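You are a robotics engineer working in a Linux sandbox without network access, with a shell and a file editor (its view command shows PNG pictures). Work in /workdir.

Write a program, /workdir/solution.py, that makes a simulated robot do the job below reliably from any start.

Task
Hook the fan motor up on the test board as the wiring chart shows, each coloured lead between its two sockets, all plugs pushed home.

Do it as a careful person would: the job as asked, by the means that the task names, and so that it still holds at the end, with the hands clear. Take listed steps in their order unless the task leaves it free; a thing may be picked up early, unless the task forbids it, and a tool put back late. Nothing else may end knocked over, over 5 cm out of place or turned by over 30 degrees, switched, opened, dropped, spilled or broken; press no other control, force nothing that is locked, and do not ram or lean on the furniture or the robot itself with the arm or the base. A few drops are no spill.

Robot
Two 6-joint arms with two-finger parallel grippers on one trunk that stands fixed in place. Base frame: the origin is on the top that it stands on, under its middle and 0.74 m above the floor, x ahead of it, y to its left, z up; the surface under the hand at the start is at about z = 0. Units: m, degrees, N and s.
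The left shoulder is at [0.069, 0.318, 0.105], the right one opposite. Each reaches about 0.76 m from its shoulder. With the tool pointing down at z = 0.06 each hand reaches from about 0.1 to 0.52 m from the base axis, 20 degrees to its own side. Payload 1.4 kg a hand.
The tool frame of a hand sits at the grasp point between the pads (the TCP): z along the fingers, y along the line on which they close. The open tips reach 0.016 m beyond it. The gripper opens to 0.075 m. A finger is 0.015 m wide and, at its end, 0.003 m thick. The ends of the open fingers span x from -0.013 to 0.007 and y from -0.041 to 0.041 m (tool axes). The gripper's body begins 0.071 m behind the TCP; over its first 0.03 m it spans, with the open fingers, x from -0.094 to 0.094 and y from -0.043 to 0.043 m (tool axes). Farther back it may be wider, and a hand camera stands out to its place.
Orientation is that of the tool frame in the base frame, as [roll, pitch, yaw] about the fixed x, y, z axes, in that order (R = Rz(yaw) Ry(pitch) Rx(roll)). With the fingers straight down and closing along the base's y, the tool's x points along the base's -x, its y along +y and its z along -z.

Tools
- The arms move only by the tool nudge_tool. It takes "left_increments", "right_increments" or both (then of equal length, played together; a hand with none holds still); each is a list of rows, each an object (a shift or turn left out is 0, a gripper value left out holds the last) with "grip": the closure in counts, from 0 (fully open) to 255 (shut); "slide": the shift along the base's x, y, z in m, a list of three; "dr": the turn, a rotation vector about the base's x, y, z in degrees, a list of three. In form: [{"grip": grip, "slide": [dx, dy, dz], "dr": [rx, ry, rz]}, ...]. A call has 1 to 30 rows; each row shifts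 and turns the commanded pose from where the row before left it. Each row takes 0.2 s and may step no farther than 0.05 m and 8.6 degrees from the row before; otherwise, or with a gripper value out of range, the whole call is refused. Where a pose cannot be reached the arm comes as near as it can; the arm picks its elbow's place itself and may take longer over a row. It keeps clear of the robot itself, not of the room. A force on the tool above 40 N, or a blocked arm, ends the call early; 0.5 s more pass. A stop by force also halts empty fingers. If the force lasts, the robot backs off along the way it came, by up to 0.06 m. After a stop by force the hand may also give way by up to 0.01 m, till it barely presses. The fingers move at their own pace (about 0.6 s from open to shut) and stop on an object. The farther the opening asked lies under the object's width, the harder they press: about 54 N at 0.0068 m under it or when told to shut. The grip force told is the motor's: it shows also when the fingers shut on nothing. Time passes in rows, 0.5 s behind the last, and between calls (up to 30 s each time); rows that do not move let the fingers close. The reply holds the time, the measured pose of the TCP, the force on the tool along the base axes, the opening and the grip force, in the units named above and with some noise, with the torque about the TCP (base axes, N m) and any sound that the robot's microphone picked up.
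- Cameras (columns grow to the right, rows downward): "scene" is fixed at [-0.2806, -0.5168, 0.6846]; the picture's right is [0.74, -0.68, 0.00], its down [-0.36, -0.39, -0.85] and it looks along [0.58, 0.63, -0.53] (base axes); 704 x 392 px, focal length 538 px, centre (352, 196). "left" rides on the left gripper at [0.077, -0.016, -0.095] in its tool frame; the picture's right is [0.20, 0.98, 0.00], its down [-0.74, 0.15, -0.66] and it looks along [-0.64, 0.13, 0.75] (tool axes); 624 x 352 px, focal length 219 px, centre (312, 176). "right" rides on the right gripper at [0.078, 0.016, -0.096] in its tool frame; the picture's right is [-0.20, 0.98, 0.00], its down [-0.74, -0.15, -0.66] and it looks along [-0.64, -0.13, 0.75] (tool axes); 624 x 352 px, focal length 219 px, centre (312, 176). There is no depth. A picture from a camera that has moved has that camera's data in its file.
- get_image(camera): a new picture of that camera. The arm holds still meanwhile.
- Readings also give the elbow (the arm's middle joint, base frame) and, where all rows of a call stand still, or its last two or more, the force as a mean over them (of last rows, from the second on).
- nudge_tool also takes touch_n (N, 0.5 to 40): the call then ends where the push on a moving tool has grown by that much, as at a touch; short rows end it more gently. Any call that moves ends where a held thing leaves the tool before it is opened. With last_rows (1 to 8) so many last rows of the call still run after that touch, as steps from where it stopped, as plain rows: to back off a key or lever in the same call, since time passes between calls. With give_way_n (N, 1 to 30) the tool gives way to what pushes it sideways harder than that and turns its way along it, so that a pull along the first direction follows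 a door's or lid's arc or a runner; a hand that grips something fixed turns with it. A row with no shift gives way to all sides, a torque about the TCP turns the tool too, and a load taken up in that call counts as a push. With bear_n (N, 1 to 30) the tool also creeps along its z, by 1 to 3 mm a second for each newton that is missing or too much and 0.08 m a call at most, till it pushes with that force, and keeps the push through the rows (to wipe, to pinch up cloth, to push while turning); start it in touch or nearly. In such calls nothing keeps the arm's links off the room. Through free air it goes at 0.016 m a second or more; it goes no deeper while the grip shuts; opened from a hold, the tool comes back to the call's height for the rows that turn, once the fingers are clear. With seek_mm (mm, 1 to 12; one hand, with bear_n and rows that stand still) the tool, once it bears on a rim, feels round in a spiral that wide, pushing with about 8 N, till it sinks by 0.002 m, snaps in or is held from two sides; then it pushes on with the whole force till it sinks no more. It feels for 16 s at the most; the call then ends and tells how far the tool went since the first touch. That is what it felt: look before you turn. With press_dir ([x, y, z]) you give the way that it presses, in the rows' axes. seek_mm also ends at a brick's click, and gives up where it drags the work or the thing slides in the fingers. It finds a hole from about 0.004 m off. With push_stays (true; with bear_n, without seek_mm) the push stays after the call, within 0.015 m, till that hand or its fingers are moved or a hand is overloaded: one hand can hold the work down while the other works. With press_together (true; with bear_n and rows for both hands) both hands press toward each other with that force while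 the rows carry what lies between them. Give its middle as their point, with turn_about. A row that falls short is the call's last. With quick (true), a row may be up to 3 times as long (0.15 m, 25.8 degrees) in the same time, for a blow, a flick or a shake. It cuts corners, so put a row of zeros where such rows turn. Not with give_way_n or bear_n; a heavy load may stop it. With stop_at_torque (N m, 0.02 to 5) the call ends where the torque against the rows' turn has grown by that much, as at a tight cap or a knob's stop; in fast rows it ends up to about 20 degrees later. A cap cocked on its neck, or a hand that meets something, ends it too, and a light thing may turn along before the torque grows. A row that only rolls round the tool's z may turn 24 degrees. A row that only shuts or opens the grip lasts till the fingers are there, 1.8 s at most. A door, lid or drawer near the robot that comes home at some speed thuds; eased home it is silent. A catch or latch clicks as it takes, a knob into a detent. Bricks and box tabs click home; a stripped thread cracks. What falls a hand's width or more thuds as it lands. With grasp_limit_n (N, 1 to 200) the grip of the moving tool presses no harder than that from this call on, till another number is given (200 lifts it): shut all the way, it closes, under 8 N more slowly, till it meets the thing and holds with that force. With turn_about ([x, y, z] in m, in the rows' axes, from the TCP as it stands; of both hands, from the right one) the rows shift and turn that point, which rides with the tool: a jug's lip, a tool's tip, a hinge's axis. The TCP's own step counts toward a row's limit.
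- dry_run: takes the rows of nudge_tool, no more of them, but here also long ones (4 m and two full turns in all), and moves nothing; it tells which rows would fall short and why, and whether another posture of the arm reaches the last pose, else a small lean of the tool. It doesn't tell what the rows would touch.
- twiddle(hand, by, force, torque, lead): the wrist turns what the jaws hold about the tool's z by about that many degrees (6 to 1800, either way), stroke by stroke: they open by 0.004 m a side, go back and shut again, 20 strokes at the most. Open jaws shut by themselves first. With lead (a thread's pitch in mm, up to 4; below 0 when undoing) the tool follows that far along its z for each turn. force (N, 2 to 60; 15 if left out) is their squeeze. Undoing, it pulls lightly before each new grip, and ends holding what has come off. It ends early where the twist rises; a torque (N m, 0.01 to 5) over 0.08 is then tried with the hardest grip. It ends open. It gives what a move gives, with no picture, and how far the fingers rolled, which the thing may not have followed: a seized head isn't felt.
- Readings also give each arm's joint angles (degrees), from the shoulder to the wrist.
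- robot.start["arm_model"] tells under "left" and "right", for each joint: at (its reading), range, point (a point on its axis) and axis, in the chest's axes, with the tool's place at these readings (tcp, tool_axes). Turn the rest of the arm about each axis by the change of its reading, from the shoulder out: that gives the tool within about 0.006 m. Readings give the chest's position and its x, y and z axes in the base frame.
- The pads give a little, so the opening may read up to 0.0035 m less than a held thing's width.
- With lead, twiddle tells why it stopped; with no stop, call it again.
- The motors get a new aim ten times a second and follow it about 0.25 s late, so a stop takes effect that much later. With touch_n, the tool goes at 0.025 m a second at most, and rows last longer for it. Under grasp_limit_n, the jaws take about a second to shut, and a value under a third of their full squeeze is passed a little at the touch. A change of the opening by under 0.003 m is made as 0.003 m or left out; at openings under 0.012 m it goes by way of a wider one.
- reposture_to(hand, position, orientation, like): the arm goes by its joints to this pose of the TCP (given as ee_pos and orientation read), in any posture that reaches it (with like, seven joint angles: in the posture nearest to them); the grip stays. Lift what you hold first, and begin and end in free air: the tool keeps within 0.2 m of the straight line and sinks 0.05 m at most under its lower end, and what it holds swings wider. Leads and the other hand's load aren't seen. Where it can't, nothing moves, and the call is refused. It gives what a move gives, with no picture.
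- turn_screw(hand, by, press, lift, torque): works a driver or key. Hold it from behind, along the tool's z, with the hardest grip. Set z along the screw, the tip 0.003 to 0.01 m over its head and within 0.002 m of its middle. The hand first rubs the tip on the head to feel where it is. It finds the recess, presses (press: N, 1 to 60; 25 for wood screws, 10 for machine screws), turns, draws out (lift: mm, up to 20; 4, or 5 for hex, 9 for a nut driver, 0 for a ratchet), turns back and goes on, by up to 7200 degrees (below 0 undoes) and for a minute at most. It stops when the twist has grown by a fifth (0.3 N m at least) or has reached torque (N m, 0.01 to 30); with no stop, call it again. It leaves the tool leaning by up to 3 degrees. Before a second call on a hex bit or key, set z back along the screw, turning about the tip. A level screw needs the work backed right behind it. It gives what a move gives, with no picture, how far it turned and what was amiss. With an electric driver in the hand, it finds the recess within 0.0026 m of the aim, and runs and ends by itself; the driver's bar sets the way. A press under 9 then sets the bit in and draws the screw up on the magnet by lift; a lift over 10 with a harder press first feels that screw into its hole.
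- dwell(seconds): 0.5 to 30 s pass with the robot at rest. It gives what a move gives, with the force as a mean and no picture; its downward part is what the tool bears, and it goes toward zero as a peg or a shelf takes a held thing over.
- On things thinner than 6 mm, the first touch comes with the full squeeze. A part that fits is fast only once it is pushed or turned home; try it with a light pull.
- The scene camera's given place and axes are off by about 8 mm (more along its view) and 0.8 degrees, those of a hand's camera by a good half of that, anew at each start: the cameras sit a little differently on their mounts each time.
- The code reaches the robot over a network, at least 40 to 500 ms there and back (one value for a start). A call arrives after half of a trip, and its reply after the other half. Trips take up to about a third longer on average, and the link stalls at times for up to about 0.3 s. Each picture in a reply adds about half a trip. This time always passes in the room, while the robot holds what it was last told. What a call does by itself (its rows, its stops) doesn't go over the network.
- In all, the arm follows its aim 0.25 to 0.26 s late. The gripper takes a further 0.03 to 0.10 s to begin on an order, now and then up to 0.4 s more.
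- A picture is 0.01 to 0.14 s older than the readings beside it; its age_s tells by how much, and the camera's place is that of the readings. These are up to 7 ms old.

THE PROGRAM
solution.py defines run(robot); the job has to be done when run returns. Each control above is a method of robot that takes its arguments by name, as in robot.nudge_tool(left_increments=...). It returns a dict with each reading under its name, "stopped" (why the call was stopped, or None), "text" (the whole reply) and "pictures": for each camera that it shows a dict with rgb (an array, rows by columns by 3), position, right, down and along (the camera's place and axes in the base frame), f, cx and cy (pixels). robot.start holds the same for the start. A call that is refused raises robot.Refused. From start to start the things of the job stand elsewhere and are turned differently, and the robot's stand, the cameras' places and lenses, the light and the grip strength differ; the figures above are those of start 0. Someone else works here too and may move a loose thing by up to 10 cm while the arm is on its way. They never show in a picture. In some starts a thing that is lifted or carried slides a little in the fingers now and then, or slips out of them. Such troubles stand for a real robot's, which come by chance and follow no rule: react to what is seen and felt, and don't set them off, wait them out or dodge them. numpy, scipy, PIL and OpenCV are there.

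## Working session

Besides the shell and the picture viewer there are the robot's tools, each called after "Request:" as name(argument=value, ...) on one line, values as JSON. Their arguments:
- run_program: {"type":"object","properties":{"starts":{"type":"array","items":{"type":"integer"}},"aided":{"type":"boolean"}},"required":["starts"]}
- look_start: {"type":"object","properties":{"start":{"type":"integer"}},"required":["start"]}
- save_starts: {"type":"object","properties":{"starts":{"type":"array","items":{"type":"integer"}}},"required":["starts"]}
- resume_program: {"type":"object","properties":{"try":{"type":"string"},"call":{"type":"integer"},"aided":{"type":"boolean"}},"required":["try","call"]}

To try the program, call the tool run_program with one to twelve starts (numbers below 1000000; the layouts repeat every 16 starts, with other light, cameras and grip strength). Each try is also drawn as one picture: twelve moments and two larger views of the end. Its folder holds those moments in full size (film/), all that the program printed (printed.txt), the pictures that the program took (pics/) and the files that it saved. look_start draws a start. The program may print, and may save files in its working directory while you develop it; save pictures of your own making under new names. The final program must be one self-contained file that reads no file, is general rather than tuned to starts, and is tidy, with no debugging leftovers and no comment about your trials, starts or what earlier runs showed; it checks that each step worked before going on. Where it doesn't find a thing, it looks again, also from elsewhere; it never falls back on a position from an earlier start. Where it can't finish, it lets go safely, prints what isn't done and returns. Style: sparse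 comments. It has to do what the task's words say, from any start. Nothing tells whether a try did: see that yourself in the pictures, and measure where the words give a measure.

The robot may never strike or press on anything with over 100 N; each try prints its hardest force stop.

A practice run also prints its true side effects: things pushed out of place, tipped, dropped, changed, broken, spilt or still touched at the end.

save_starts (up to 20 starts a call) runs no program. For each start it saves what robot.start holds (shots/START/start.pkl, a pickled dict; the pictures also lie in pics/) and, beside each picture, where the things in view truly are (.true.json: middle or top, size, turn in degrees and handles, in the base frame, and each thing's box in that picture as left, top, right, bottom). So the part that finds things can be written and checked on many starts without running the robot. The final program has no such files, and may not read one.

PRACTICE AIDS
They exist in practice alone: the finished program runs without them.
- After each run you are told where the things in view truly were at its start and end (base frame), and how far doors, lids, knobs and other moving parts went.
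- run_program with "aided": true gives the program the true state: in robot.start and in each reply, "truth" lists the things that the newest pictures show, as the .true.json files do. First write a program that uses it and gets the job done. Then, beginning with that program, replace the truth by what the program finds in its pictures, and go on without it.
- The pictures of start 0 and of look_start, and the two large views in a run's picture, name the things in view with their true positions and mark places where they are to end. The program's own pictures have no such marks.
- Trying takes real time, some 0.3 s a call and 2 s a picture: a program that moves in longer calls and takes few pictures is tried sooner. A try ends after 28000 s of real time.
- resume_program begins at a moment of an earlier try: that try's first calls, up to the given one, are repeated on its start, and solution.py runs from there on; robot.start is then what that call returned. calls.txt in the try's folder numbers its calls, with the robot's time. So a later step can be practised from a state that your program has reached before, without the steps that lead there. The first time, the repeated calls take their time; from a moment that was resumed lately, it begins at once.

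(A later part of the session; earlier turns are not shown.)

```bash
cd /workdir; cat src/kin.py src/see.py src/arm.py
```

```text
import math
import re
from contextlib import contextmanager
from functools import cached_property

import numpy as np
import cv2
from scipy.ndimage import gaussian_filter
from scipy.spatial.transform import Rotation

UP = np.array([0.0, 0.0, 1.0])


def norm(v):
    return np.linalg.norm(v, axis=-1)


def unit(v):
    return v / (norm(v)[..., None] + 1e-12)


def vector(*parts):
    return np.stack(np.broadcast_arrays(*parts), -1).astype(float)


def level(angle):
    return vector(np.cos(angle), np.sin(angle), 0)


def bearing(v):
    return np.arctan2(v[..., 1], v[..., 0])


def wrap(a):
    return (a + math.pi) % (2 * math.pi) - math.pi


def rot(vec):
    return Rotation.from_rotvec(vec).as_matrix()


def rotvec(R):
    return Rotation.from_matrix(R).as_rotvec()


def tool_axes(heading, lean, tilt=0.0):
    """Tool frame whose camera looks toward `heading`; a lean lowers the camera, a tilt lowers one finger."""
    return Rotation.from_euler("ZXY", vector(heading, tilt, -lean)).as_matrix() * [-1, 1, -1]


class Chain:
    """Kinematics of one arm, from the robot's own arm model. Poses and joint vectors may come in stacks."""

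    def __init__(self, model, chest):
        self.used = [i for i, axis in enumerate(model["axis"]) if np.linalg.norm(axis) > 0.5]
        self.axis = unit(np.array(model["axis"])[self.used])
        self.point = np.array([model["point"][i] for i in self.used]) + chest
        self.at = np.radians([model["at"][i] for i in self.used])
        self.lo, self.hi = np.radians([model["range"][i] for i in self.used]).T
        self.tcp = np.array(model["tcp"]) + chest
        self.axes = Rotation.from_matrix(np.array(model["tool_axes"]).T).as_matrix()
        self.base = self.point[0] * [1, 1, 0]
        z = self.axes[:, 2]
        along = np.linalg.lstsq(np.c_[z, -self.axis[4]], self.point[4] - self.point[5], rcond=None)[0][0]
        wrist = self.point[5] + along * z
        self.wrist = (wrist - self.tcp) @ self.axes
        self.shoulder = norm((self.point[1] - self.base)[:2]), self.point[1][2]
        self.links = norm(np.diff([*self.point[1:4], wrist], axis=0))
        self.zero = self._angles(self.tcp, self.axes)
        self.sign = np.sign(wrap(self._angles(*self.forward(self.at + 0.01 * np.eye(6))) - self.zero).diagonal())

    def frames(self, q):
        """Tool pose, and a point on each joint's axis with that axis."""
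        angle = (q - self.at)[..., None, None]
        cross = np.cross(np.eye(3), self.axis[:, None])
        steps = np.eye(3) + np.sin(angle) * cross + (1 - np.cos(angle)) * (cross @ cross)
        R, p = np.eye(3), np.broadcast_to(self.point[0], (*steps.shape[:-3], 3))
        points, axes = [], []
        for i, link in enumerate(np.diff(self.point, axis=0, append=[self.tcp])):
            R = R @ steps[..., i, :, :]
            points.append(p)
            axes.append(R @ self.axis[i])
            p = p + R @ link
        return p, R @ self.axes, np.stack(points, -2), np.stack(axes, -2)

    def forward(self, q):
        return self.frames(q)[:2]

    def _angles(self, p, R):
        w = p + R @ self.wrist - self.base
        turn, z = bearing(w), R[..., 2]
        pitch = np.arctan2((z * level(turn)).sum(-1), -z[..., 2])
        swing = np.arcsin(np.clip((z * level(turn + math.pi / 2)).sum(-1), -1, 1))
        a, b, c = self.links
        r = norm(w[..., :2]) - c * np.sin(pitch) - self.shoulder[0]
        h = w[..., 2] + c * np.cos(pitch) - self.shoulder[1]
        d = np.hypot(r, h)
        d = np.where((d > abs(a - b) + 1e-3) & (d < a + b - 1e-4), d, np.nan)
        upper = np.arctan2(h, r) + np.arccos((a * a + d * d - b * b) / (2 * a * d))
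        elbow = np.arccos((a * a + b * b - d * d) / (2 * a * b))
        hinge = np.cos(pitch)[..., None] * level(turn) + np.sin(pitch)[..., None] * UP
        roll = np.arctan2((R[..., 1] * hinge).sum(-1), -(R[..., 0] * hinge).sum(-1))
        return vector(turn, upper, elbow, pitch - upper - elbow, swing, roll)

    def inverse(self, p, R):
        middle = (self.lo + self.hi) / 2
        return middle + wrap(self.at + self.sign * (self._angles(p, R) - self.zero) - middle)

    def slack(self, q):
        """Distance to the nearest joint limit, in radians; negative where out of reach."""
        return np.nan_to_num(np.minimum(q - self.lo, self.hi - q).min(-1), nan=-1.0)


DECK = 0.046
SOCKETS = {name: np.array([0.0, y, DECK]) for name, y in
           zip("N L IN 1 2 3 A B".split(), (0.154, 0.118, 0.054, 0.018, -0.018, -0.054, -0.118, -0.154))}
SOCKETS.update({name: np.array([0.118, 0.084 - 0.036 * i, DECK])
                for i, name in enumerate("COM LOW MID HI RUN AUX".split())})
WIRING = {"blue": ("N", "COM"), "brown": ("L", "IN"), "white": ("1", "LOW"), "yellow": ("2", "MID"),
          "red": ("3", "HI"), "black": ("A", "RUN"), "purple": ("B", "AUX")}  # as on the chart
COLOURS = {name: colour for colour, ends in WIRING.items() for name in ends}
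MATES = {a: b for ends in WIRING.values() for a, b in (ends, ends[::-1])}
SOCKET_XYZ = np.array(list(SOCKETS.values()))
SOCKET_TINT = np.array([-0.15] * 2 + [0.0] * 4 + [-0.9] * 2 + [0.33] * 6)


def blur(image, sigma):
    return cv2.GaussianBlur(image, (0, 0), sigma)


class View:
    """A picture with the best known pose of its camera."""

    def __init__(self, picture, position=None, axes=None):
        self.rgb = picture["rgb"]
        self.f, self.centre = picture["f"], np.array([picture["cx"], picture["cy"]])
        given = Rotation.from_matrix(np.c_[picture["right"], picture["down"], picture["along"]]).as_matrix()
        self.position = np.array(picture["position"], float) if position is None else position
        self.axes = given if axes is None else axes
        self.log = np.log(self.rgb.astype(np.float32) + 8)

    def project(self, points, position=None, axes=None):
        d = (points - (self.position if position is None else position)) @ (self.axes if axes is None else axes)
        return self.centre + self.f * d[..., :2] / np.maximum(d[..., 2:], 1e-3)

    def ray(self, uv):
        uv = np.asarray(uv, float)
        return np.concatenate([(uv - self.centre) / self.f, np.ones_like(uv[..., :1])], -1) @ self.axes.T

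    def on_plane(self, uv, z):
        d = self.ray(uv)
        return self.position + d * (z - self.position[2]) / d[..., 2:]

    def shows(self, points, margin=2):
        uv = self.project(points)
        return ((uv > margin) & (uv < np.array(self.rgb.shape[1::-1]) - margin)).all(-1)

    def sample(self, image, points):
        uv = np.clip(self.project(points) * len(image) / len(self.rgb) - 0.5, -1e3, 1e4).astype(np.float32)
        return cv2.remap(image, uv[..., 0], uv[..., 1], cv2.INTER_LINEAR, borderMode=cv2.BORDER_REPLICATE)


def plane_grid(x0, x1, y0, y1, z, step):
    return np.stack(np.broadcast_arrays(np.arange(x0, x1, step)[:, None], np.arange(y0, y1, step)[None], z), -1)


def ring(inner, outer, angle=0.0, spread=4.0):
    y, x = np.mgrid[-13:14, -13:14]
    r = np.hypot(x, y)
    k = np.clip(r - inner + 0.5, 0, 1) * np.clip(outer - r + 0.5, 0, 1) * (abs(wrap(np.arctan2(y, x) - angle)) < spread)
    return (k / k.sum()).astype(np.float32)


DISC_SECTORS = [ring(9.8, 11.8, a, 0.5) - ring(4.5, 6.8, a, 0.6) for a in np.arange(8) * math.pi / 4]


def disc_maps(view, grid):
    """On a millimetre grid: how much each spot looks like a socket's dark disc, and the tint round it."""
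    flat = view.sample(view.log, grid)
    grey = flat.mean(2)
    sectors = np.sort([cv2.filter2D(grey, -1, k) for k in DISC_SECTORS], 0)
    seen = cv2.erode(view.shows(grid).astype(np.uint8), np.ones((21, 21), np.uint8))
    tint = cv2.filter2D(flat[..., 2] - flat[..., 0], -1, ring(9.8, 11.8))
    return np.minimum(1.5 * sectors[0], sectors[2]) * seen, tint


def find_board(view):
    """The number of sockets that agree, and x, y and yaw of the middle of the near row."""
    grid = plane_grid(0.1, 0.65, -0.6, 0.6, DECK, 0.001)
    score, tint = disc_maps(view, grid)
    layers = {t: cv2.dilate(np.clip(score / 0.3, 0, 1) * (abs(tint - t) < 0.35), np.ones((7, 7), np.uint8))
              for t in set(SOCKET_TINT)}
    best = (0.0, None)
    for yaw in np.radians([0, -2, 2, -4, 4, -7, 7, -10, 10]):
        cells = np.round(SOCKET_XYZ @ rot([0, 0, yaw]).T * 1000).astype(int)
        votes = sum(np.roll(layers[t], (-i, -j), (0, 1)) for (i, j, _), t in zip(cells, SOCKET_TINT))
        votes = blur(votes, 1.5)
        top = np.unravel_index(votes.argmax(), votes.shape)
        if votes[top] > best[0] + 0.5:
            best = (float(votes[top]), np.r_[grid[top][:2], yaw])
    return best


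def find_discs(view, sockets, reach):
    """Rows of pixel position and tint, for the dark discs within reach of these sockets."""
    (x0, y0, _), (x1, y1, _) = sockets.min(0) - reach - 0.015, sockets.max(0) + reach + 0.015
    grid = plane_grid(x0, x1, y0, y1, sockets[0, 2], 0.001)
    score, tint = disc_maps(view, grid)
    turn = np.arange(24) * math.pi / 12
    spokes, radii = np.c_[np.cos(turn), np.sin(turn), 0 * turn], np.arange(0.0052, 0.0115, 0.0003)
    basis = np.c_[np.ones(24), spokes[:, :2], np.cos(2 * turn), np.sin(2 * turn)]
    grey, found = np.exp(view.log.mean(2)), []
    for i, j in np.argwhere((score == cv2.dilate(score, np.ones((15, 15), np.uint8))) & (score > 0.2)):
        spot = grid[i, j].copy()
        for _ in range(2):
            edge = np.maximum(np.diff(view.sample(grey, spot + spokes[:, None] * radii[:, None])), 0) ** 3 + 1e-9
            rim = edge @ (radii[1:] - 0.00015) / edge.sum(1)
            fit = np.linalg.lstsq(basis, rim, rcond=None)[0]
            spot[:2] += fit[1:3]
        if np.std(rim - basis @ fit) < 0.0004:
            found.append([*view.project(spot), tint[i, j]])
    return np.array(found).reshape(-1, 3)


def match_sockets(view, sockets, shift, turn):
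    """Which sockets the picture shows, and where; the camera may be off by this shift and turn."""
    reach = min(0.06, 3 * shift + 0.6 * turn)
    discs = find_discs(view, sockets, reach)
    if not len(discs):
        return np.zeros(0, int), np.zeros((0, 2))
    sigma = np.array([shift] * 3 + [turn] * 3)
    barred = 1e3 * ((abs(discs[:, 2:] - SOCKET_TINT) > 0.35) | ((sockets - view.position) @ view.axes[:, 2] < 0.02))
    apart = np.linalg.norm(view.on_plane(discs[:, :2], sockets[0, 2])[:, None] - sockets, axis=2)

    def predict(x):
        return view.project(sockets, view.position + x[:3], rot(x[3:]) @ view.axes)

    best = (0.0, [])
    for seed in np.argwhere((apart < reach) & (barred == 0)):
        pairs, x = [tuple(seed)], np.zeros(6)
        if pairs[0] in best[1]:
            continue
        for _ in range(5):
            uv = predict(x)
            J = np.stack([(predict(x + 1e-5 * e) - uv) / 1e-5 for e in np.eye(6)], -1)
            d, s = np.array(pairs).T
            A, r = J[s].reshape(-1, 6) / 0.6, (discs[d, :2] - uv[s]).ravel() / 0.6
            cov = np.linalg.inv(A.T @ A + np.diag(sigma ** -2.0))
            x = x + cov @ (A.T @ r - x / sigma ** 2)
            miss = discs[:, None, :2] - predict(x)
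            weight = np.linalg.inv(J @ cov @ J.transpose(0, 2, 1) + np.eye(2))
            m = np.einsum("dsi,sij,dsj->ds", miss, weight, miss) + barred
            pairs = [(i, j) for i, j in enumerate(m.argmin(1)) if m[i, j] < 10 and m[:, j].argmin() == i] or pairs
        score = sum(8 - m[i, j] / 2 for i, j in pairs) - ((x / sigma) ** 2).sum() / 2
        if score > best[0]:
            best = (score, pairs)
    d, s = np.array(best[1], int).reshape(-1, 2).T
    return s, discs[d, :2]


# Calibration terms of an arm: joint offsets, camera shift and turn on its mount, sag, play, shift and tilt of its base.
ERROR_SIGMA = np.array([0.015] * 3 + [0.045] * 3 + [0.006] * 3 + [0.008] * 3 + [0.001, 0.002, 0.006, 0.006]
                       + [0.003] * 3 + [0.005] * 3 + [0.012] * 2)
JOINT_LAG = np.radians([0.19, 0.55, 0.55, 0.38, 0.29, 0.3])
JOINT_STIFFNESS = np.array([80, 80, 80, 11, 11, 11])
JOINT_STEP = np.radians([4, 4, 4.5, 7, 7, 8])
OPEN = 0.075


class Setback(Exception):
    """A step did not work; the job may try again."""


class Stranded(Setback):
    """A loose plug lies where it cannot be seen or taken."""


class Misgrip(Setback):
    def __init__(self, width):
        super().__init__("the fingers did not shut on a plug")
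        self.width = width


TROUBLES = Setback, ValueError  # the second is raised where a choice has no candidates


@contextmanager
def attempt():
    try:
        yield
    except TROUBLES as setback:
        print(setback)


def persist(step, *args):
    """Does a step, and once or twice more if it does not work."""
    for _ in range(2):
        with attempt():
            return step(*args)
    return step(*args)


class Arm:
    """One arm: turns readings into true poses, and true targets into rows for the robot."""

    def __init__(self, robot, side):
        self.robot, self.side = robot, side
        self.chain = Chain(robot.start["arm_model"][side], np.array(robot.start["chest position"]))
        self.error, self.sightings, self.tip_pixels = np.zeros(len(ERROR_SIGMA)), [], None
        self.play, self.way, self.trim, self.adrift = 0.0, np.zeros(6), np.zeros(6), False
        self.held, self.tether, self.snapped, self.snags = None, None, False, 0
        self.twin, self.barred = None, []
        self.wary = False  # a lead may hang on the hand
        self.outlet = 1  # the held plug's lead leaves the fingers away from the camera; -1: toward it
        self.note(robot.start)
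        self.aim, self.want, self.home = self.read, self.q, self.q
        self.lens = View(robot.start["pictures"][side])
        p, R = self.read
        self.mount = (self.lens.position - p) @ R, R.T @ self.lens.axes

    def note(self, reply):
        self.read = (np.array(reply[self.side + "_ee_pos"]),
                     Rotation.from_euler("xyz", reply[self.side + "_orientation"], degrees=True).as_matrix())
        self.q, self.angles = self.chain.inverse(*self.read), list(reply[self.side + "_joint angles"])
        if np.isnan(self.q).any():
            self.q = np.radians(self.angles)[self.chain.used]
        self.opening, self.time = reply[self.side + "_opening"], reply["time_s"]
        self.force = np.array(reply[self.side + "_ft_force"])

    def loads(self, q):
        """Rough torques of gravity on the middle joints, their signs at the wrist, and the side of the play."""
        p, R, points, axes = self.chain.frames(q)
        lever = 10 * ((p + R @ [-0.04, 0, -0.1])[..., None, :] - points[..., 1:5, :])
        lever[..., :2, :] += 4 * (points[..., 3:4, :] - points[..., 1:3, :])
        lever[..., 0, :] += 8 * (points[..., 2, :] - points[..., 1, :])
        torque = (np.cross(UP, lever) * axes[..., 1:5, :]).sum(-1)
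        return np.concatenate([torque, np.tanh(torque[..., 2:] / 0.1), np.full_like(torque[..., :1], self.play)], -1)

    @staticmethod
    def offsets(error, loads):
        return error[:6] + (error[12:19] * loads) @ np.eye(6)[[1, 2, 3, 4, 3, 4, 0]]

    def frames(self, q, loads=None, error=None):
        """True pose of the tool and places of the joints at these joint readings."""
        error = self.error if error is None else error
        p, R, points, _ = self.chain.frames(q + self.offsets(error, self.loads(q) if loads is None else loads))
        tilt, base = rot([*error[22:], 0]), self.chain.base + error[19:22]
        return (p - self.chain.base) @ tilt.T + base, tilt @ R, (points - self.chain.base) @ tilt.T + base

    def pose(self, q=None, loads=None, error=None):
        return self.frames(self.q if q is None else q, loads, error)[:2]

    def joints(self, p, R):
        tilt, base = rot([*self.error[22:], 0]), self.chain.base + self.error[19:22]
        q = self.chain.inverse((p - base) @ tilt + self.chain.base, tilt.T @ R)
        return q - self.offsets(self.error, self.loads(q - self.error[:6]))

    def camera(self, p, R, error=None):
        error = self.error if error is None else error
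        return p + R @ (self.mount[0] + error[6:9]), R @ rot(error[9:12]) @ self.mount[1]

    def look(self):
        """A new picture, placed by the calibration."""
        view = View(self.robot.get_image(camera=self.side)["pictures"][self.side])
        R = view.axes @ self.mount[1].T
        q = self.chain.inverse(view.position - R @ self.mount[0], R)
        self.q = self.q if np.isnan(q).any() else q
        view.q, view.loads, view.tool, view.opening = self.q, self.loads(self.q), self.pose(), self.opening
        view.position, view.axes = self.camera(*view.tool)
        return view

    def play_rows(self, rows, options):
        """Makes one call, keeps track of the commanded pose, and returns what cut the call short."""
        try:
            reply = self.robot.nudge_tool(**{self.side + "_increments": rows}, **options)
        except self.robot.Refused as refusal:
            return f"refused, {refusal}"
        self.note(reply)
        self.snapped |= bool(re.search(r"heard.*snap", reply["text"]))
        steps = np.array([row["slide"] + row["dr"] for row in rows])
        short = re.search(r"out of reach.*?row (\d+).*?short by ([\d.]+) m", reply["text"])
        if short:
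            steps = steps[:int(short[1])]
            steps[-1] *= max(1 - float(short[2]) / (norm(steps[-1, :3]) + 1e-6), 0)
        for step in steps:
            self.aim = self.aim[0] + step[:3], rot(np.radians(step[3:])) @ self.aim[1]
        self.aim = self.read if reply["stopped"] else self.aim
        return reply["stopped"] or ("out of reach" if "out of reach" in reply["text"] else None)

    def restart(self):
        """A stop leaves the commanded pose only roughly known; this sets it to where the hand is."""
        self.note(self.robot.dwell(seconds=0.5))
        p, R = self.read
        try:
            self.robot.reposture_to(hand=self.side, position=p.tolist(), like=self.angles,
                                    orientation=Rotation.from_matrix(R).as_euler("xyz", degrees=True).tolist())
            self.aim, self.adrift = self.read, False
        except self.robot.Refused as refusal:
            print(refusal)

    def run(self, path, grip=None, hold=0, free=True, lead=True, **options):
        """Plays joint vectors, a row each, ahead of the joints' friction; in free air it also learns their offsets."""
        if not np.isfinite(path).all():
            raise Setback(f"the {self.side} arm cannot get there")
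        free = free and len(path) > 0
        if free and self.adrift:
            self.restart()
        rows, last = [], self.aim
        pace = 0.45 if free and (self.wary or self.tether is not None) else 1
        for q in path:
            step = q - self.want
            self.way = np.clip(self.way + step / 0.002, -1, 1) if lead else self.way
            self.play = float(np.clip(self.play + step[0] / 0.006, -1, 1))
            command = np.clip(q + self.trim + self.way * JOINT_LAG, self.chain.lo + 0.012, self.chain.hi - 0.012)
            p, R = self.chain.forward(command)
            shift, turn = p - last[0], rotvec(R @ last[1].T)
            n = math.ceil(max(norm(shift) / 0.049, norm(turn) / 0.148, 1e-3) / pace)
            rows += [{"slide": (shift / n).tolist(), "dr": np.degrees(turn / n).tolist()} for _ in range(n)]
            last, self.want = (p, R), q
        rows += [{"slide": [0.0] * 3, "dr": [0.0] * 3} for _ in range(hold)]
        if grip is not None:
            rows = [dict(row, grip=int(np.clip(round(255 * (1 - grip / OPEN)), 0, 255))) for row in rows]
        for i in range(0, len(rows), 30):
            trouble = self.play_rows(rows[i:i + 30], options)
            if trouble:
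                self.want, self.way, self.adrift, self.twin.adrift = self.q, np.zeros(6), True, True
                self.snags += free and "force" in trouble
                self.barred += [self.q] * ("reach" in trouble)
                raise Setback(f"the {self.side} arm stopped: {trouble}")
        if free and norm(self.pose()[0] - self.pose(self.want)[0]) > 0.025:
            self.run(sweep(self.want, self.q), free=False)
            self.snags, self.adrift = self.snags + 1, True
            raise Setback(f"something holds the {self.side} hand back")
        if free:
            self.trim = np.clip(self.trim + 0.6 * np.clip(self.want - self.q, -0.012, 0.012), -0.04, 0.04)

    def line(self, p, R, step=0.025, start=None):
        """Joint vectors along the straight way to this pose."""
        p0, R0 = self.pose(self.want if start is None else start)
        turn = rotvec(R @ R0.T)
        n = math.ceil(max(norm(p - p0) / step, norm(turn) / 0.13, 1e-3))
        t = np.arange(1, n + 1)[:, None] / n
        path = self.joints(p0 + t * (p - p0), rot(t * turn) @ R0)
        if self.chain.slack(path).min() < 0.005:
            raise Setback(f"the {self.side} arm cannot go straight there")
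        return list(path)

    @staticmethod
    def run_up(path):
        """Backs every joint off first, so that friction acts the same way all along the path."""
        return [path[0], path[0] - np.where(path[-1] - path[0] < -0.002, -0.012, 0.012), *path]

    def press(self, q, point, force):
        """The joint aims that make the soft arm, at q, push with this force at a point of the tool's frame."""
        p, R, points, axes = self.chain.frames(q)
        return q + (np.cross((p + R @ point)[..., None, :] - points, force) * axes).sum(-1) / JOINT_STIFFNESS

    def where(self, point):
        p, R = self.pose()
        return p + R @ point


def sweep(q0, q1):
    n = math.ceil(max((abs(q1 - q0) / JOINT_STEP).max(), 1e-3))
    return [q0 + (q1 - q0) * k / n for k in range(1, n + 1)]
```

```bash
cd /workdir; cat src/cell.py
```

```text
# Boxes in the board's frame, heights from the table: plate, the four blocks, motor, and the chart in steps.
BOXES = np.array([[-0.052, -0.197, 0, 0.259, 0.197, 0.012], [-0.04, 0.098, 0, 0.032, 0.174, DECK],
                  [-0.04, -0.074, 0, 0.032, 0.074, DECK], [-0.04, -0.174, 0, 0.032, -0.098, DECK],
                  [0.078, -0.116, 0, 0.15, 0.104, DECK], [0.18, -0.085, 0, 0.26, 0.075, 0.112]]
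                 + [[0.268 + 0.025 * k, -0.217, 0, 0.43, 0.217, 0.045 * (k + 1)] for k in range(6)])
FOOT = (0, 0, 0.05, 0.07), (0.022, -0.095, 0.052, 0.044), (0.022, 0.095, 0.052, 0.03)  # spheres round the left base
CAMERA = slice(17, 19)  # of an arm's spheres
TETHER = 0.3  # how far the fingers may take a plug from its seated mate


def hand_spheres(opening):
    """Centres and radii of the hand in the tool frame; the first two are the fingertips."""
    w = opening / 2
    return np.array([[x, s * y, z, r] for x, y, z, r in (
        (-0.001, w + 0.002, 0.012, 0.004), (-0.008, w + 0.003, -0.008, 0.011), (-0.03, w + 0.01, -0.04, 0.016),
        (-0.084, w + 0.028, -0.066, 0.008), (-0.084, w, -0.066, 0.008), (-0.003, w + 0.028, -0.064, 0.009),
        (-0.075, 0.04, -0.08, 0.015), (-0.044, 0.0, -0.12, 0.04), (0.082, 0.012, -0.1, 0.022),
        (0.03, 0.0, -0.115, 0.012)) for s in (-1, 1)])


def hand_edges(opening):
    """Points along the fingers' edges and the rim of the palm, which the spheres leave out."""
    t, s = (a.ravel() for a in np.meshgrid(np.linspace(0.15, 1, 11), [-1, -0.5, -0.01, 0.01, 0.5, 1]))
    y, z, rim = np.sign(s) * opening / 2 + s * (0.003 + 0.029 * t), 0.016 - 0.082 * t, np.linspace(-0.05, 0.05, 9)
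    return np.r_[vector(-0.007 - 0.087 * t, y, z), vector(0.008, y, z)[abs(s) == 1],
                 vector(-0.094, rim, -0.066), vector(-0.094, rim, -0.09)]


def fingertips(opening):
    return np.array([[0.005, s * (opening / 2 + 0.0012), 0.0145] for s in (-1, 1)])


class Cell:
    """Both arms and the board: calibration, clearances and free travel."""

    def __init__(self, robot):
        self.robot = robot
        self.arms = [Arm(robot, side) for side in ("left", "right")]
        self.arms[0].twin, self.arms[1].twin = self.arms[::-1]
        self.board = self.board_guess = None
        self.seated, self.boxes, self.ceiling = {}, BOXES, 0.0
        self.faults, self.blocked = dict.fromkeys(SOCKETS, 0), set()
        self.rng, self.doubt = np.random.default_rng(0), 0.0

    def shaken(self, cost):
        """After setbacks, choices of nearly equal cost are made by lot, so that a try is not just repeated."""
        return cost + self.doubt * self.rng.random(np.shape(cost))

    def place(self, points, board=None):
        """From the board's frame, whose origin is on the table under the middle of the near socket row."""
        x, y, yaw = self.board if board is None else board
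        return np.asarray(points) @ rot([0, 0, yaw]).T + [x, y, 0]

    def local(self, points):
        return (points - [*self.board[:2], 0]) @ rot([0, 0, self.board[2]])

    def off_plate(self, points):
        local = self.local(points)[..., :2]
        return norm(np.maximum(np.maximum(BOXES[0, :2] - local, local - BOXES[0, 3:5]), 0))

    def socket(self, name):
        return self.place(SOCKETS[name])

    def mark(self, name, state):
        """Notes the plug in a socket as "home", "unchecked" or "suspect"; None stands for no plug."""
        self.seated = {n: s for n, s in {**self.seated, name: state}.items() if s}
        posts = [[*(SOCKETS[n] - [0.006, 0.006, 0]), *(SOCKETS[n] + [0.006, 0.006, 0.036])] for n in self.seated]
        self.boxes, self.ceiling = np.array([*BOXES, *posts]), 0.12 if self.seated else 0.0

    def spheres(self, arm, q, opening):
        p, R, points = arm.frames(q)
        load = [0, 0, 0, 0] if arm.held is None else [*arm.held.tip, 0.004]
        hand = np.r_[[load], hand_spheres(opening), [[*arm.chain.wrist, 0.04]]]
        share = np.zeros((10, 6))
        for row, (joint, t) in zip(share, [(3, 0), (4, 0)] + [(j, t) for j in (2, 1) for t in (0, 0.25, 0.5, 0.75)]):
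            row[joint:joint + 2] = 1 - t, t
        centres = np.concatenate([p[..., None, :] + hand[:, :3] @ R.swapaxes(-1, -2), share @ points], -2)
        return centres, np.r_[hand[:, 3], 0.05, 0.04, [0.045] * 8]

    def apart(self, points, boxes):
        local = self.local(points)[..., None, :]
        gap = np.maximum(boxes[:, :3] - local, local - boxes[:, 3:])
        return (norm(np.maximum(gap, 0)) + np.minimum(gap.max(-1), 0)).min(-1)

    def room(self, points, ceiling=0.0):
        """Distance from the table, the walls and the board, whose wiring reaches up to `ceiling`."""
        local, boxes = self.local(points), np.r_[self.boxes, [[-0.03, -0.17, 0, 0.15, 0.17, ceiling]]]
        return np.min([self.apart(points, boxes), points[..., 2], 0.63 - abs(local[..., 1] + 0.01), 0.45 - local[..., 0]], axis=0)

    def clearance(self, arm, q, opening=OPEN, skip=0, ceiling=None, parked=False):
        """Least gap between the arm and everything else; the first `skip` spheres may touch the work."""
        centres, radii = self.spheres(arm, q, opening)
        theirs, sizes = self.spheres(arm.twin, arm.twin.home if parked else arm.twin.q, OPEN)
        gaps = [self.room(centres[..., skip:-4, :], self.ceiling if ceiling is None else ceiling) - radii[skip:-4],
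                norm(centres[..., :2]) - radii - 0.088, 0.72 - centres[..., 2],
                norm(centres[..., -11:-10, :2] - arm.chain.base[:2]) - 0.08,
                (norm(centres[..., None, :] - theirs) - sizes).min(-1) - radii - 0.055]
        own = [(centres[..., k:k + 1, :], 0.063) for k in (-4, -3, -2)]
        own += [(each.chain.base + [x, side * y, z], r) for each, side in zip(self.arms, (1, -1)) for x, y, z, r in FOOT]
        gaps.append(norm(centres[..., CAMERA, :] - arm.chain.base - 0.06 * UP) - 0.128)
        gaps += [norm(centres[..., :-8, :] - centre) - radii[:-8] - size for centre, size in own]
        if arm.tether is not None:
            gaps.append(TETHER - norm(centres[..., 1:2, :] - arm.tether))
        return np.concatenate(gaps, -1).min(-1)

    def fits(self, arm, q, opening=0.03):
        """Whether the arm can take these postures without meeting the robot itself."""
        return (arm.chain.slack(q) > 0.035) & (self.clearance(arm, np.nan_to_num(q), opening, skip=28, parked=True) > -0.006)

    def way_out(self, arm, points, R):
        """Joint vectors through these points, as far as they fit; the hand pitches outward where its wrist has to."""
        axis = np.cross(unit((points[0] - arm.chain.base) * [1, 1, 0]), UP)
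        q = arm.joints(points, (rot(np.arange(0, 0.5, 0.03)[:, None] * axis) @ R)[:, None])
        path = q[(arm.chain.slack(q) > 0.04).argmax(0), np.arange(len(points))]
        return list(path[np.cumprod(self.fits(arm, path)) > 0])

    def route(self, arm, q0, q1, opening, margin):
        """Joint vectors from q0 to q1 that keep the margin wherever the two ends allow it."""
        ends = np.array([q0, q1])
        spare = self.clearance(arm, ends, opening) - 0.002

        def reach(a, b):
            path = np.array(sweep(a, b))
            need = np.minimum(margin, (spare + 0.08 * abs(path[:, None] - ends).max(2)).min(1))
            done = path[np.cumprod(self.clearance(arm, path, opening) >= need) > 0]
            return done, len(done) == len(path)

        def grow(tree, target):
            branch = min(tree, key=lambda nodes: abs(nodes[-1] - target).max())
            done, there = reach(branch[-1], target)
            if len(done):
                tree.append(branch + [done[-1]])
            return there

        trees = [[q0]], [[q1]]
        for k in range(450):
            margin *= 0.99
            mine, theirs = trees[k % 2], trees[1 - k % 2]
            if k:
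                spread = self.rng.normal(size=6) * [0.2, 0.25, 0.25, 0.3, 0.3, 0.1] - [0, 0.2, 0.1, 0.2, 0, 0]
                target = (ends[k % 2] if k % 3 else ends.mean(0)) + (0.5 + k / 300) * spread
                grow(mine, np.clip(target, arm.chain.lo + 0.05, arm.chain.hi - 0.05))
            if grow(theirs, mine[-1][-1]):
                break
        else:
            raise Setback(f"no free way for the {arm.side} arm")
        stops = trees[0][-1] + trees[1][-1][-2::-1]
        stops = [q0] + [q for a, b in zip(stops, stops[1:]) for q in sweep(a, b)]
        path, i = [], 0
        while i < len(stops) - 1:
            j = next(j for j in range(len(stops) - 1, i, -1) if j == i + 1 or reach(stops[i], stops[j])[1])
            path, i = path + sweep(stops[i], stops[j]), j
        return path

    def choose_home(self, arm):
        """A folded posture that leaves the other arm as much of the work as the room allows."""
        q = np.radians(vector(*np.meshgrid(range(-100, 101, 10), (-50, -35, -20), (80, 95, 110), (45, 70), 90, 0))).reshape(-1, 6)
        work = self.place(plane_grid(-0.2, 0.21, -0.35, 0.36, 0.18, 0.1)).reshape(-1, 3)
        centres, radii = self.spheres(arm, q, OPEN)
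        apart = (norm(centres[:, :, None] - work) - radii[:, None]).min(1)
        arm.home = q[np.argmin(np.exp(-apart / 0.1).sum(1) - 1e3 * np.minimum(self.clearance(arm, q, parked=True), 0.04))]

    def park(self, arm):
        if abs(arm.home - arm.q).max() > 0.1:
            self.travel(arm, arm.home, margin=0.04)

    def travel(self, arm, q, grip=None, height=None, then=(), via=(), margin=0.02):
        """Goes up, across and down again to q; unless that is its home, the other arm makes room first."""
        def ladder(end):
            p, R = arm.pose(end)
            rise = (max(self.ceiling, 0.06) + 0.05 if height is None else height) - p[2]
            steps = p + np.linspace(0, max(rise, 0), 2 + int(max(rise, 0) / 0.03))[1:, None] * UP
            return [end, *self.way_out(arm, steps, R)] if rise > 0.005 else [end]

        if np.isnan(q).any():
            raise Setback(f"the {arm.side} arm cannot get there")
        if q is not arm.home:
            self.park(arm.twin)
        up, down = ladder(arm.want), ladder(q)
        across = self.tour(arm, [up[-1], *via, down[-1]], arm.opening if grip is None else grip, margin)
        if grip is not None and len(up) > 1:
            arm.run(up[1:])
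            up = up[-1:]
        arm.run([*up[1:], *across, *down[-2::-1], *then], grip)
        arm.wary = False

    def tour(self, arm, stops, opening, margin):
        return [q for a, b in zip(stops, stops[1:]) for q in self.route(arm, a, b, opening, margin)]

    def untangle(self, arm):
        """Gives slack to a lead that holds the hand back, opens wide and tips the hand every way."""
        near = np.clip(self.local(arm.pose()[0] + 0.08 * unit(arm.force)), [-0.05, -0.15, 0.17], [0.08, 0.15, 0.17])
        p = self.place(near + self.rng.uniform(-0.05, 0.05, (1500, 3)))
        R = tool_axes(bearing(p - arm.chain.base) + self.rng.uniform(-2, 2, 1500), *self.rng.uniform(-1.3, 1.3, (2, 1500)))
        q = arm.joints(p, R)
        arm.held, arm.tether, arm.snags = None, None, 0
        usable = self.fits(arm, q) & (self.clearance(arm, np.nan_to_num(q)) > 0)
        for down in self.rng.permutation([[1, 0, 0], [-1, 0, 0], [0, 1, 0], [0, -1, 0]])[:4 * usable.any()]:
            posture = q[usable][np.argmin(R[usable, 2] @ down + 0.1 * norm(q[usable] - arm.want))]
            arm.run(self.route(arm, arm.want, posture, OPEN, 0.005), OPEN, hold=3, free=False)

    def sight(self, arm, view, rough=False):
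        """Adds the sockets that a picture shows to the calibration."""
        index, uv = match_sockets(view, self.place(SOCKET_XYZ), *((0.012, 0.07) if rough else (0.003, 0.012)))
        if len(index) >= (6 if rough else 2):
            arm.sightings.append((view.q, view.loads, index, uv))
            self.fit()

    def fit(self):
        n = len(ERROR_SIGMA)

        def misses(arm, error, board):
            sockets, out = self.place(SOCKET_XYZ, board), [np.zeros(0)]
            if arm.sightings:
                q, loads, indices, pixels = zip(*arm.sightings)
                cameras = arm.camera(*arm.pose(np.array(q), np.array(loads), error), error)
                out += [(arm.lens.project(sockets[index], *camera) - uv).ravel() / 0.7
                        for index, uv, *camera in zip(indices, pixels, *cameras)]
            if arm.tip_pixels is not None:
                camera = arm.camera(np.zeros(3), np.eye(3), error)
                out.append((arm.lens.project(fingertips(OPEN), *camera) - arm.tip_pixels).ravel() / 0.4)
            return np.concatenate(out)

        sigma = np.r_[ERROR_SIGMA, ERROR_SIGMA, 0.02, 0.02, 0.02]
        for _ in range(3):
            x = np.r_[self.arms[0].error, self.arms[1].error, self.board - self.board_guess]
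            H, g = np.diag(sigma ** -2.0), x / sigma ** 2
            for k, arm in enumerate(self.arms):
                r, own = misses(arm, arm.error, self.board), np.r_[k * n:k * n + n, 2 * n:2 * n + 3]
                J = np.array([misses(arm, arm.error + e[:n], self.board + e[n:]) - r
                              for e in 1e-6 * np.eye(n + 3)]).T / 1e-6
                weight = 1 / np.maximum(1, abs(r) / 1.5) ** 1.5
                H[np.ix_(own, own)] += J.T * weight @ J
                g[own] += J.T @ (weight * r)
                arm.misfit = 0.7 * float(np.median(abs(r))) if len(r) else math.inf
            x -= np.linalg.solve(H, g)
            self.arms[0].error, self.arms[1].error, self.board = x[:n], x[n:2 * n], self.board_guess + x[2 * n:]

    def outlooks(self, arm, low, high, targets, slant, margin, lean=0.6):
        """Random free postures with the tool in a box of the board's frame, the targets that each one sees, and the rays."""
        count = 5000
        p = self.place(self.rng.uniform(low, high, (count, 3)))
        R = tool_axes(bearing(p - arm.chain.base) + self.rng.uniform(-1.9, 1.9, count),
                      self.rng.uniform(-0.75, lean, count), self.rng.uniform(-0.5, 0.5, count))
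        q = arm.joints(p, R)
        keep = np.flatnonzero((arm.chain.slack(q) > 0.08) & (q[:, 2] > 0.65))[:1200]
        keep = keep[self.clearance(arm, q[keep], parked=True) > margin]
        position, axes = arm.camera(p[keep], R[keep])
        u, v = np.moveaxis(arm.lens.project(targets, position[:, None], axes) - arm.lens.centre, -1, 0)
        rays = targets - position[:, None]
        seen = (abs(u) < 280) & (abs(v) < 155) & ((v < -40) | (abs(u) > 100 + np.minimum(v + 40, 80)))
        return q[keep], seen & (norm(rays) < -rays[..., 2] / math.cos(slant)), rays

    def locate_board(self):
        pictures = self.robot.start["pictures"]
        for _ in range(4):
            for name in ("scene", "left", "right"):
                votes, board = find_board(View(pictures[name]))
                if votes > 7:
                    self.board = self.board_guess = board
                    for arm in self.arms:
                        self.choose_home(arm)
                    return
            for arm in self.arms:
                arm.run(sweep(arm.want, arm.want - [0, 0.15, 0, 0, 0, 0]))
            pictures = {name: self.robot.get_image(camera=name)["pictures"][name] for name in pictures}
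        raise Setback("the test board is not in sight")

    def calibrate(self, arm):
        """Looks at the sockets from postures that differ as much as they can."""
        arm.error, arm.sightings, arm.tip_pixels, arm.misfit = np.zeros(len(ERROR_SIGMA)), [], None, math.inf
        q, seen, _ = self.outlooks(arm, [-0.1, -0.27, 0.08], [0.1, 0.27, 0.18], self.place(SOCKET_XYZ), 1.1, 0.055)
        good = (seen.sum(1) >= 7) & seen[:, 8:].any(1)
        if good.sum() < 8:
            raise Setback(f"the {arm.side} hand has no good view of the board")
        q, worth = q[good], 0.02 * seen[good].sum(1)
        chosen, views = [worth.argmax()], []
        while len(chosen) < 8:
            chosen.append((worth + norm((q[:, None] - q[chosen]) * [1.5, 1, 1, 1, 1, 0.7]).min(1)).argmax())
        while chosen:
            k = min(chosen, key=lambda k: abs(q[k] - arm.q).max()) if views else chosen[0]
            chosen.remove(k)
            self.travel(arm, q[k], OPEN, height=0, then=[q[k]], margin=0.05)
            views.append(arm.look())
            self.sight(arm, views[-1], rough=len(arm.sightings) < 4)
        self.find_fingertips(arm, views)
        self.fit()
        if len(arm.sightings) < 5 or arm.misfit > 0.6:
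            raise Setback(f"the {arm.side} camera's pictures do not agree")

    def find_fingertips(self, arm, views):
        """The fingers are what stays dark in every picture."""
        grey = cv2.resize(np.max([v.log.mean(2) for v in views], 0), None, fx=4, fy=4, interpolation=cv2.INTER_LINEAR)
        grey, tips = np.exp(grey), []
        for u, v in 4 * arm.lens.project(fingertips(OPEN), *arm.camera(np.zeros(3), np.eye(3))):
            u0, v0 = int(u) - 120, int(v) - 120
            patch = grey[v0:v0 + 260, u0:u0 + 240]
            labels = cv2.connectedComponents((patch < np.mean(np.percentile(patch, [5, 70]))).astype(np.uint8))[1]
            rows, cols = np.nonzero(labels == np.bincount(labels[-1], weights=labels[-1] > 0).argmax())
            tips.append([(u0 + cols[rows < rows.min() + 6].mean() + 0.5) / 4, (v0 + rows.min()) / 4])
        if 110 < np.linalg.norm(np.subtract(*tips)) < 150:
            arm.tip_pixels = np.array(tips)
```

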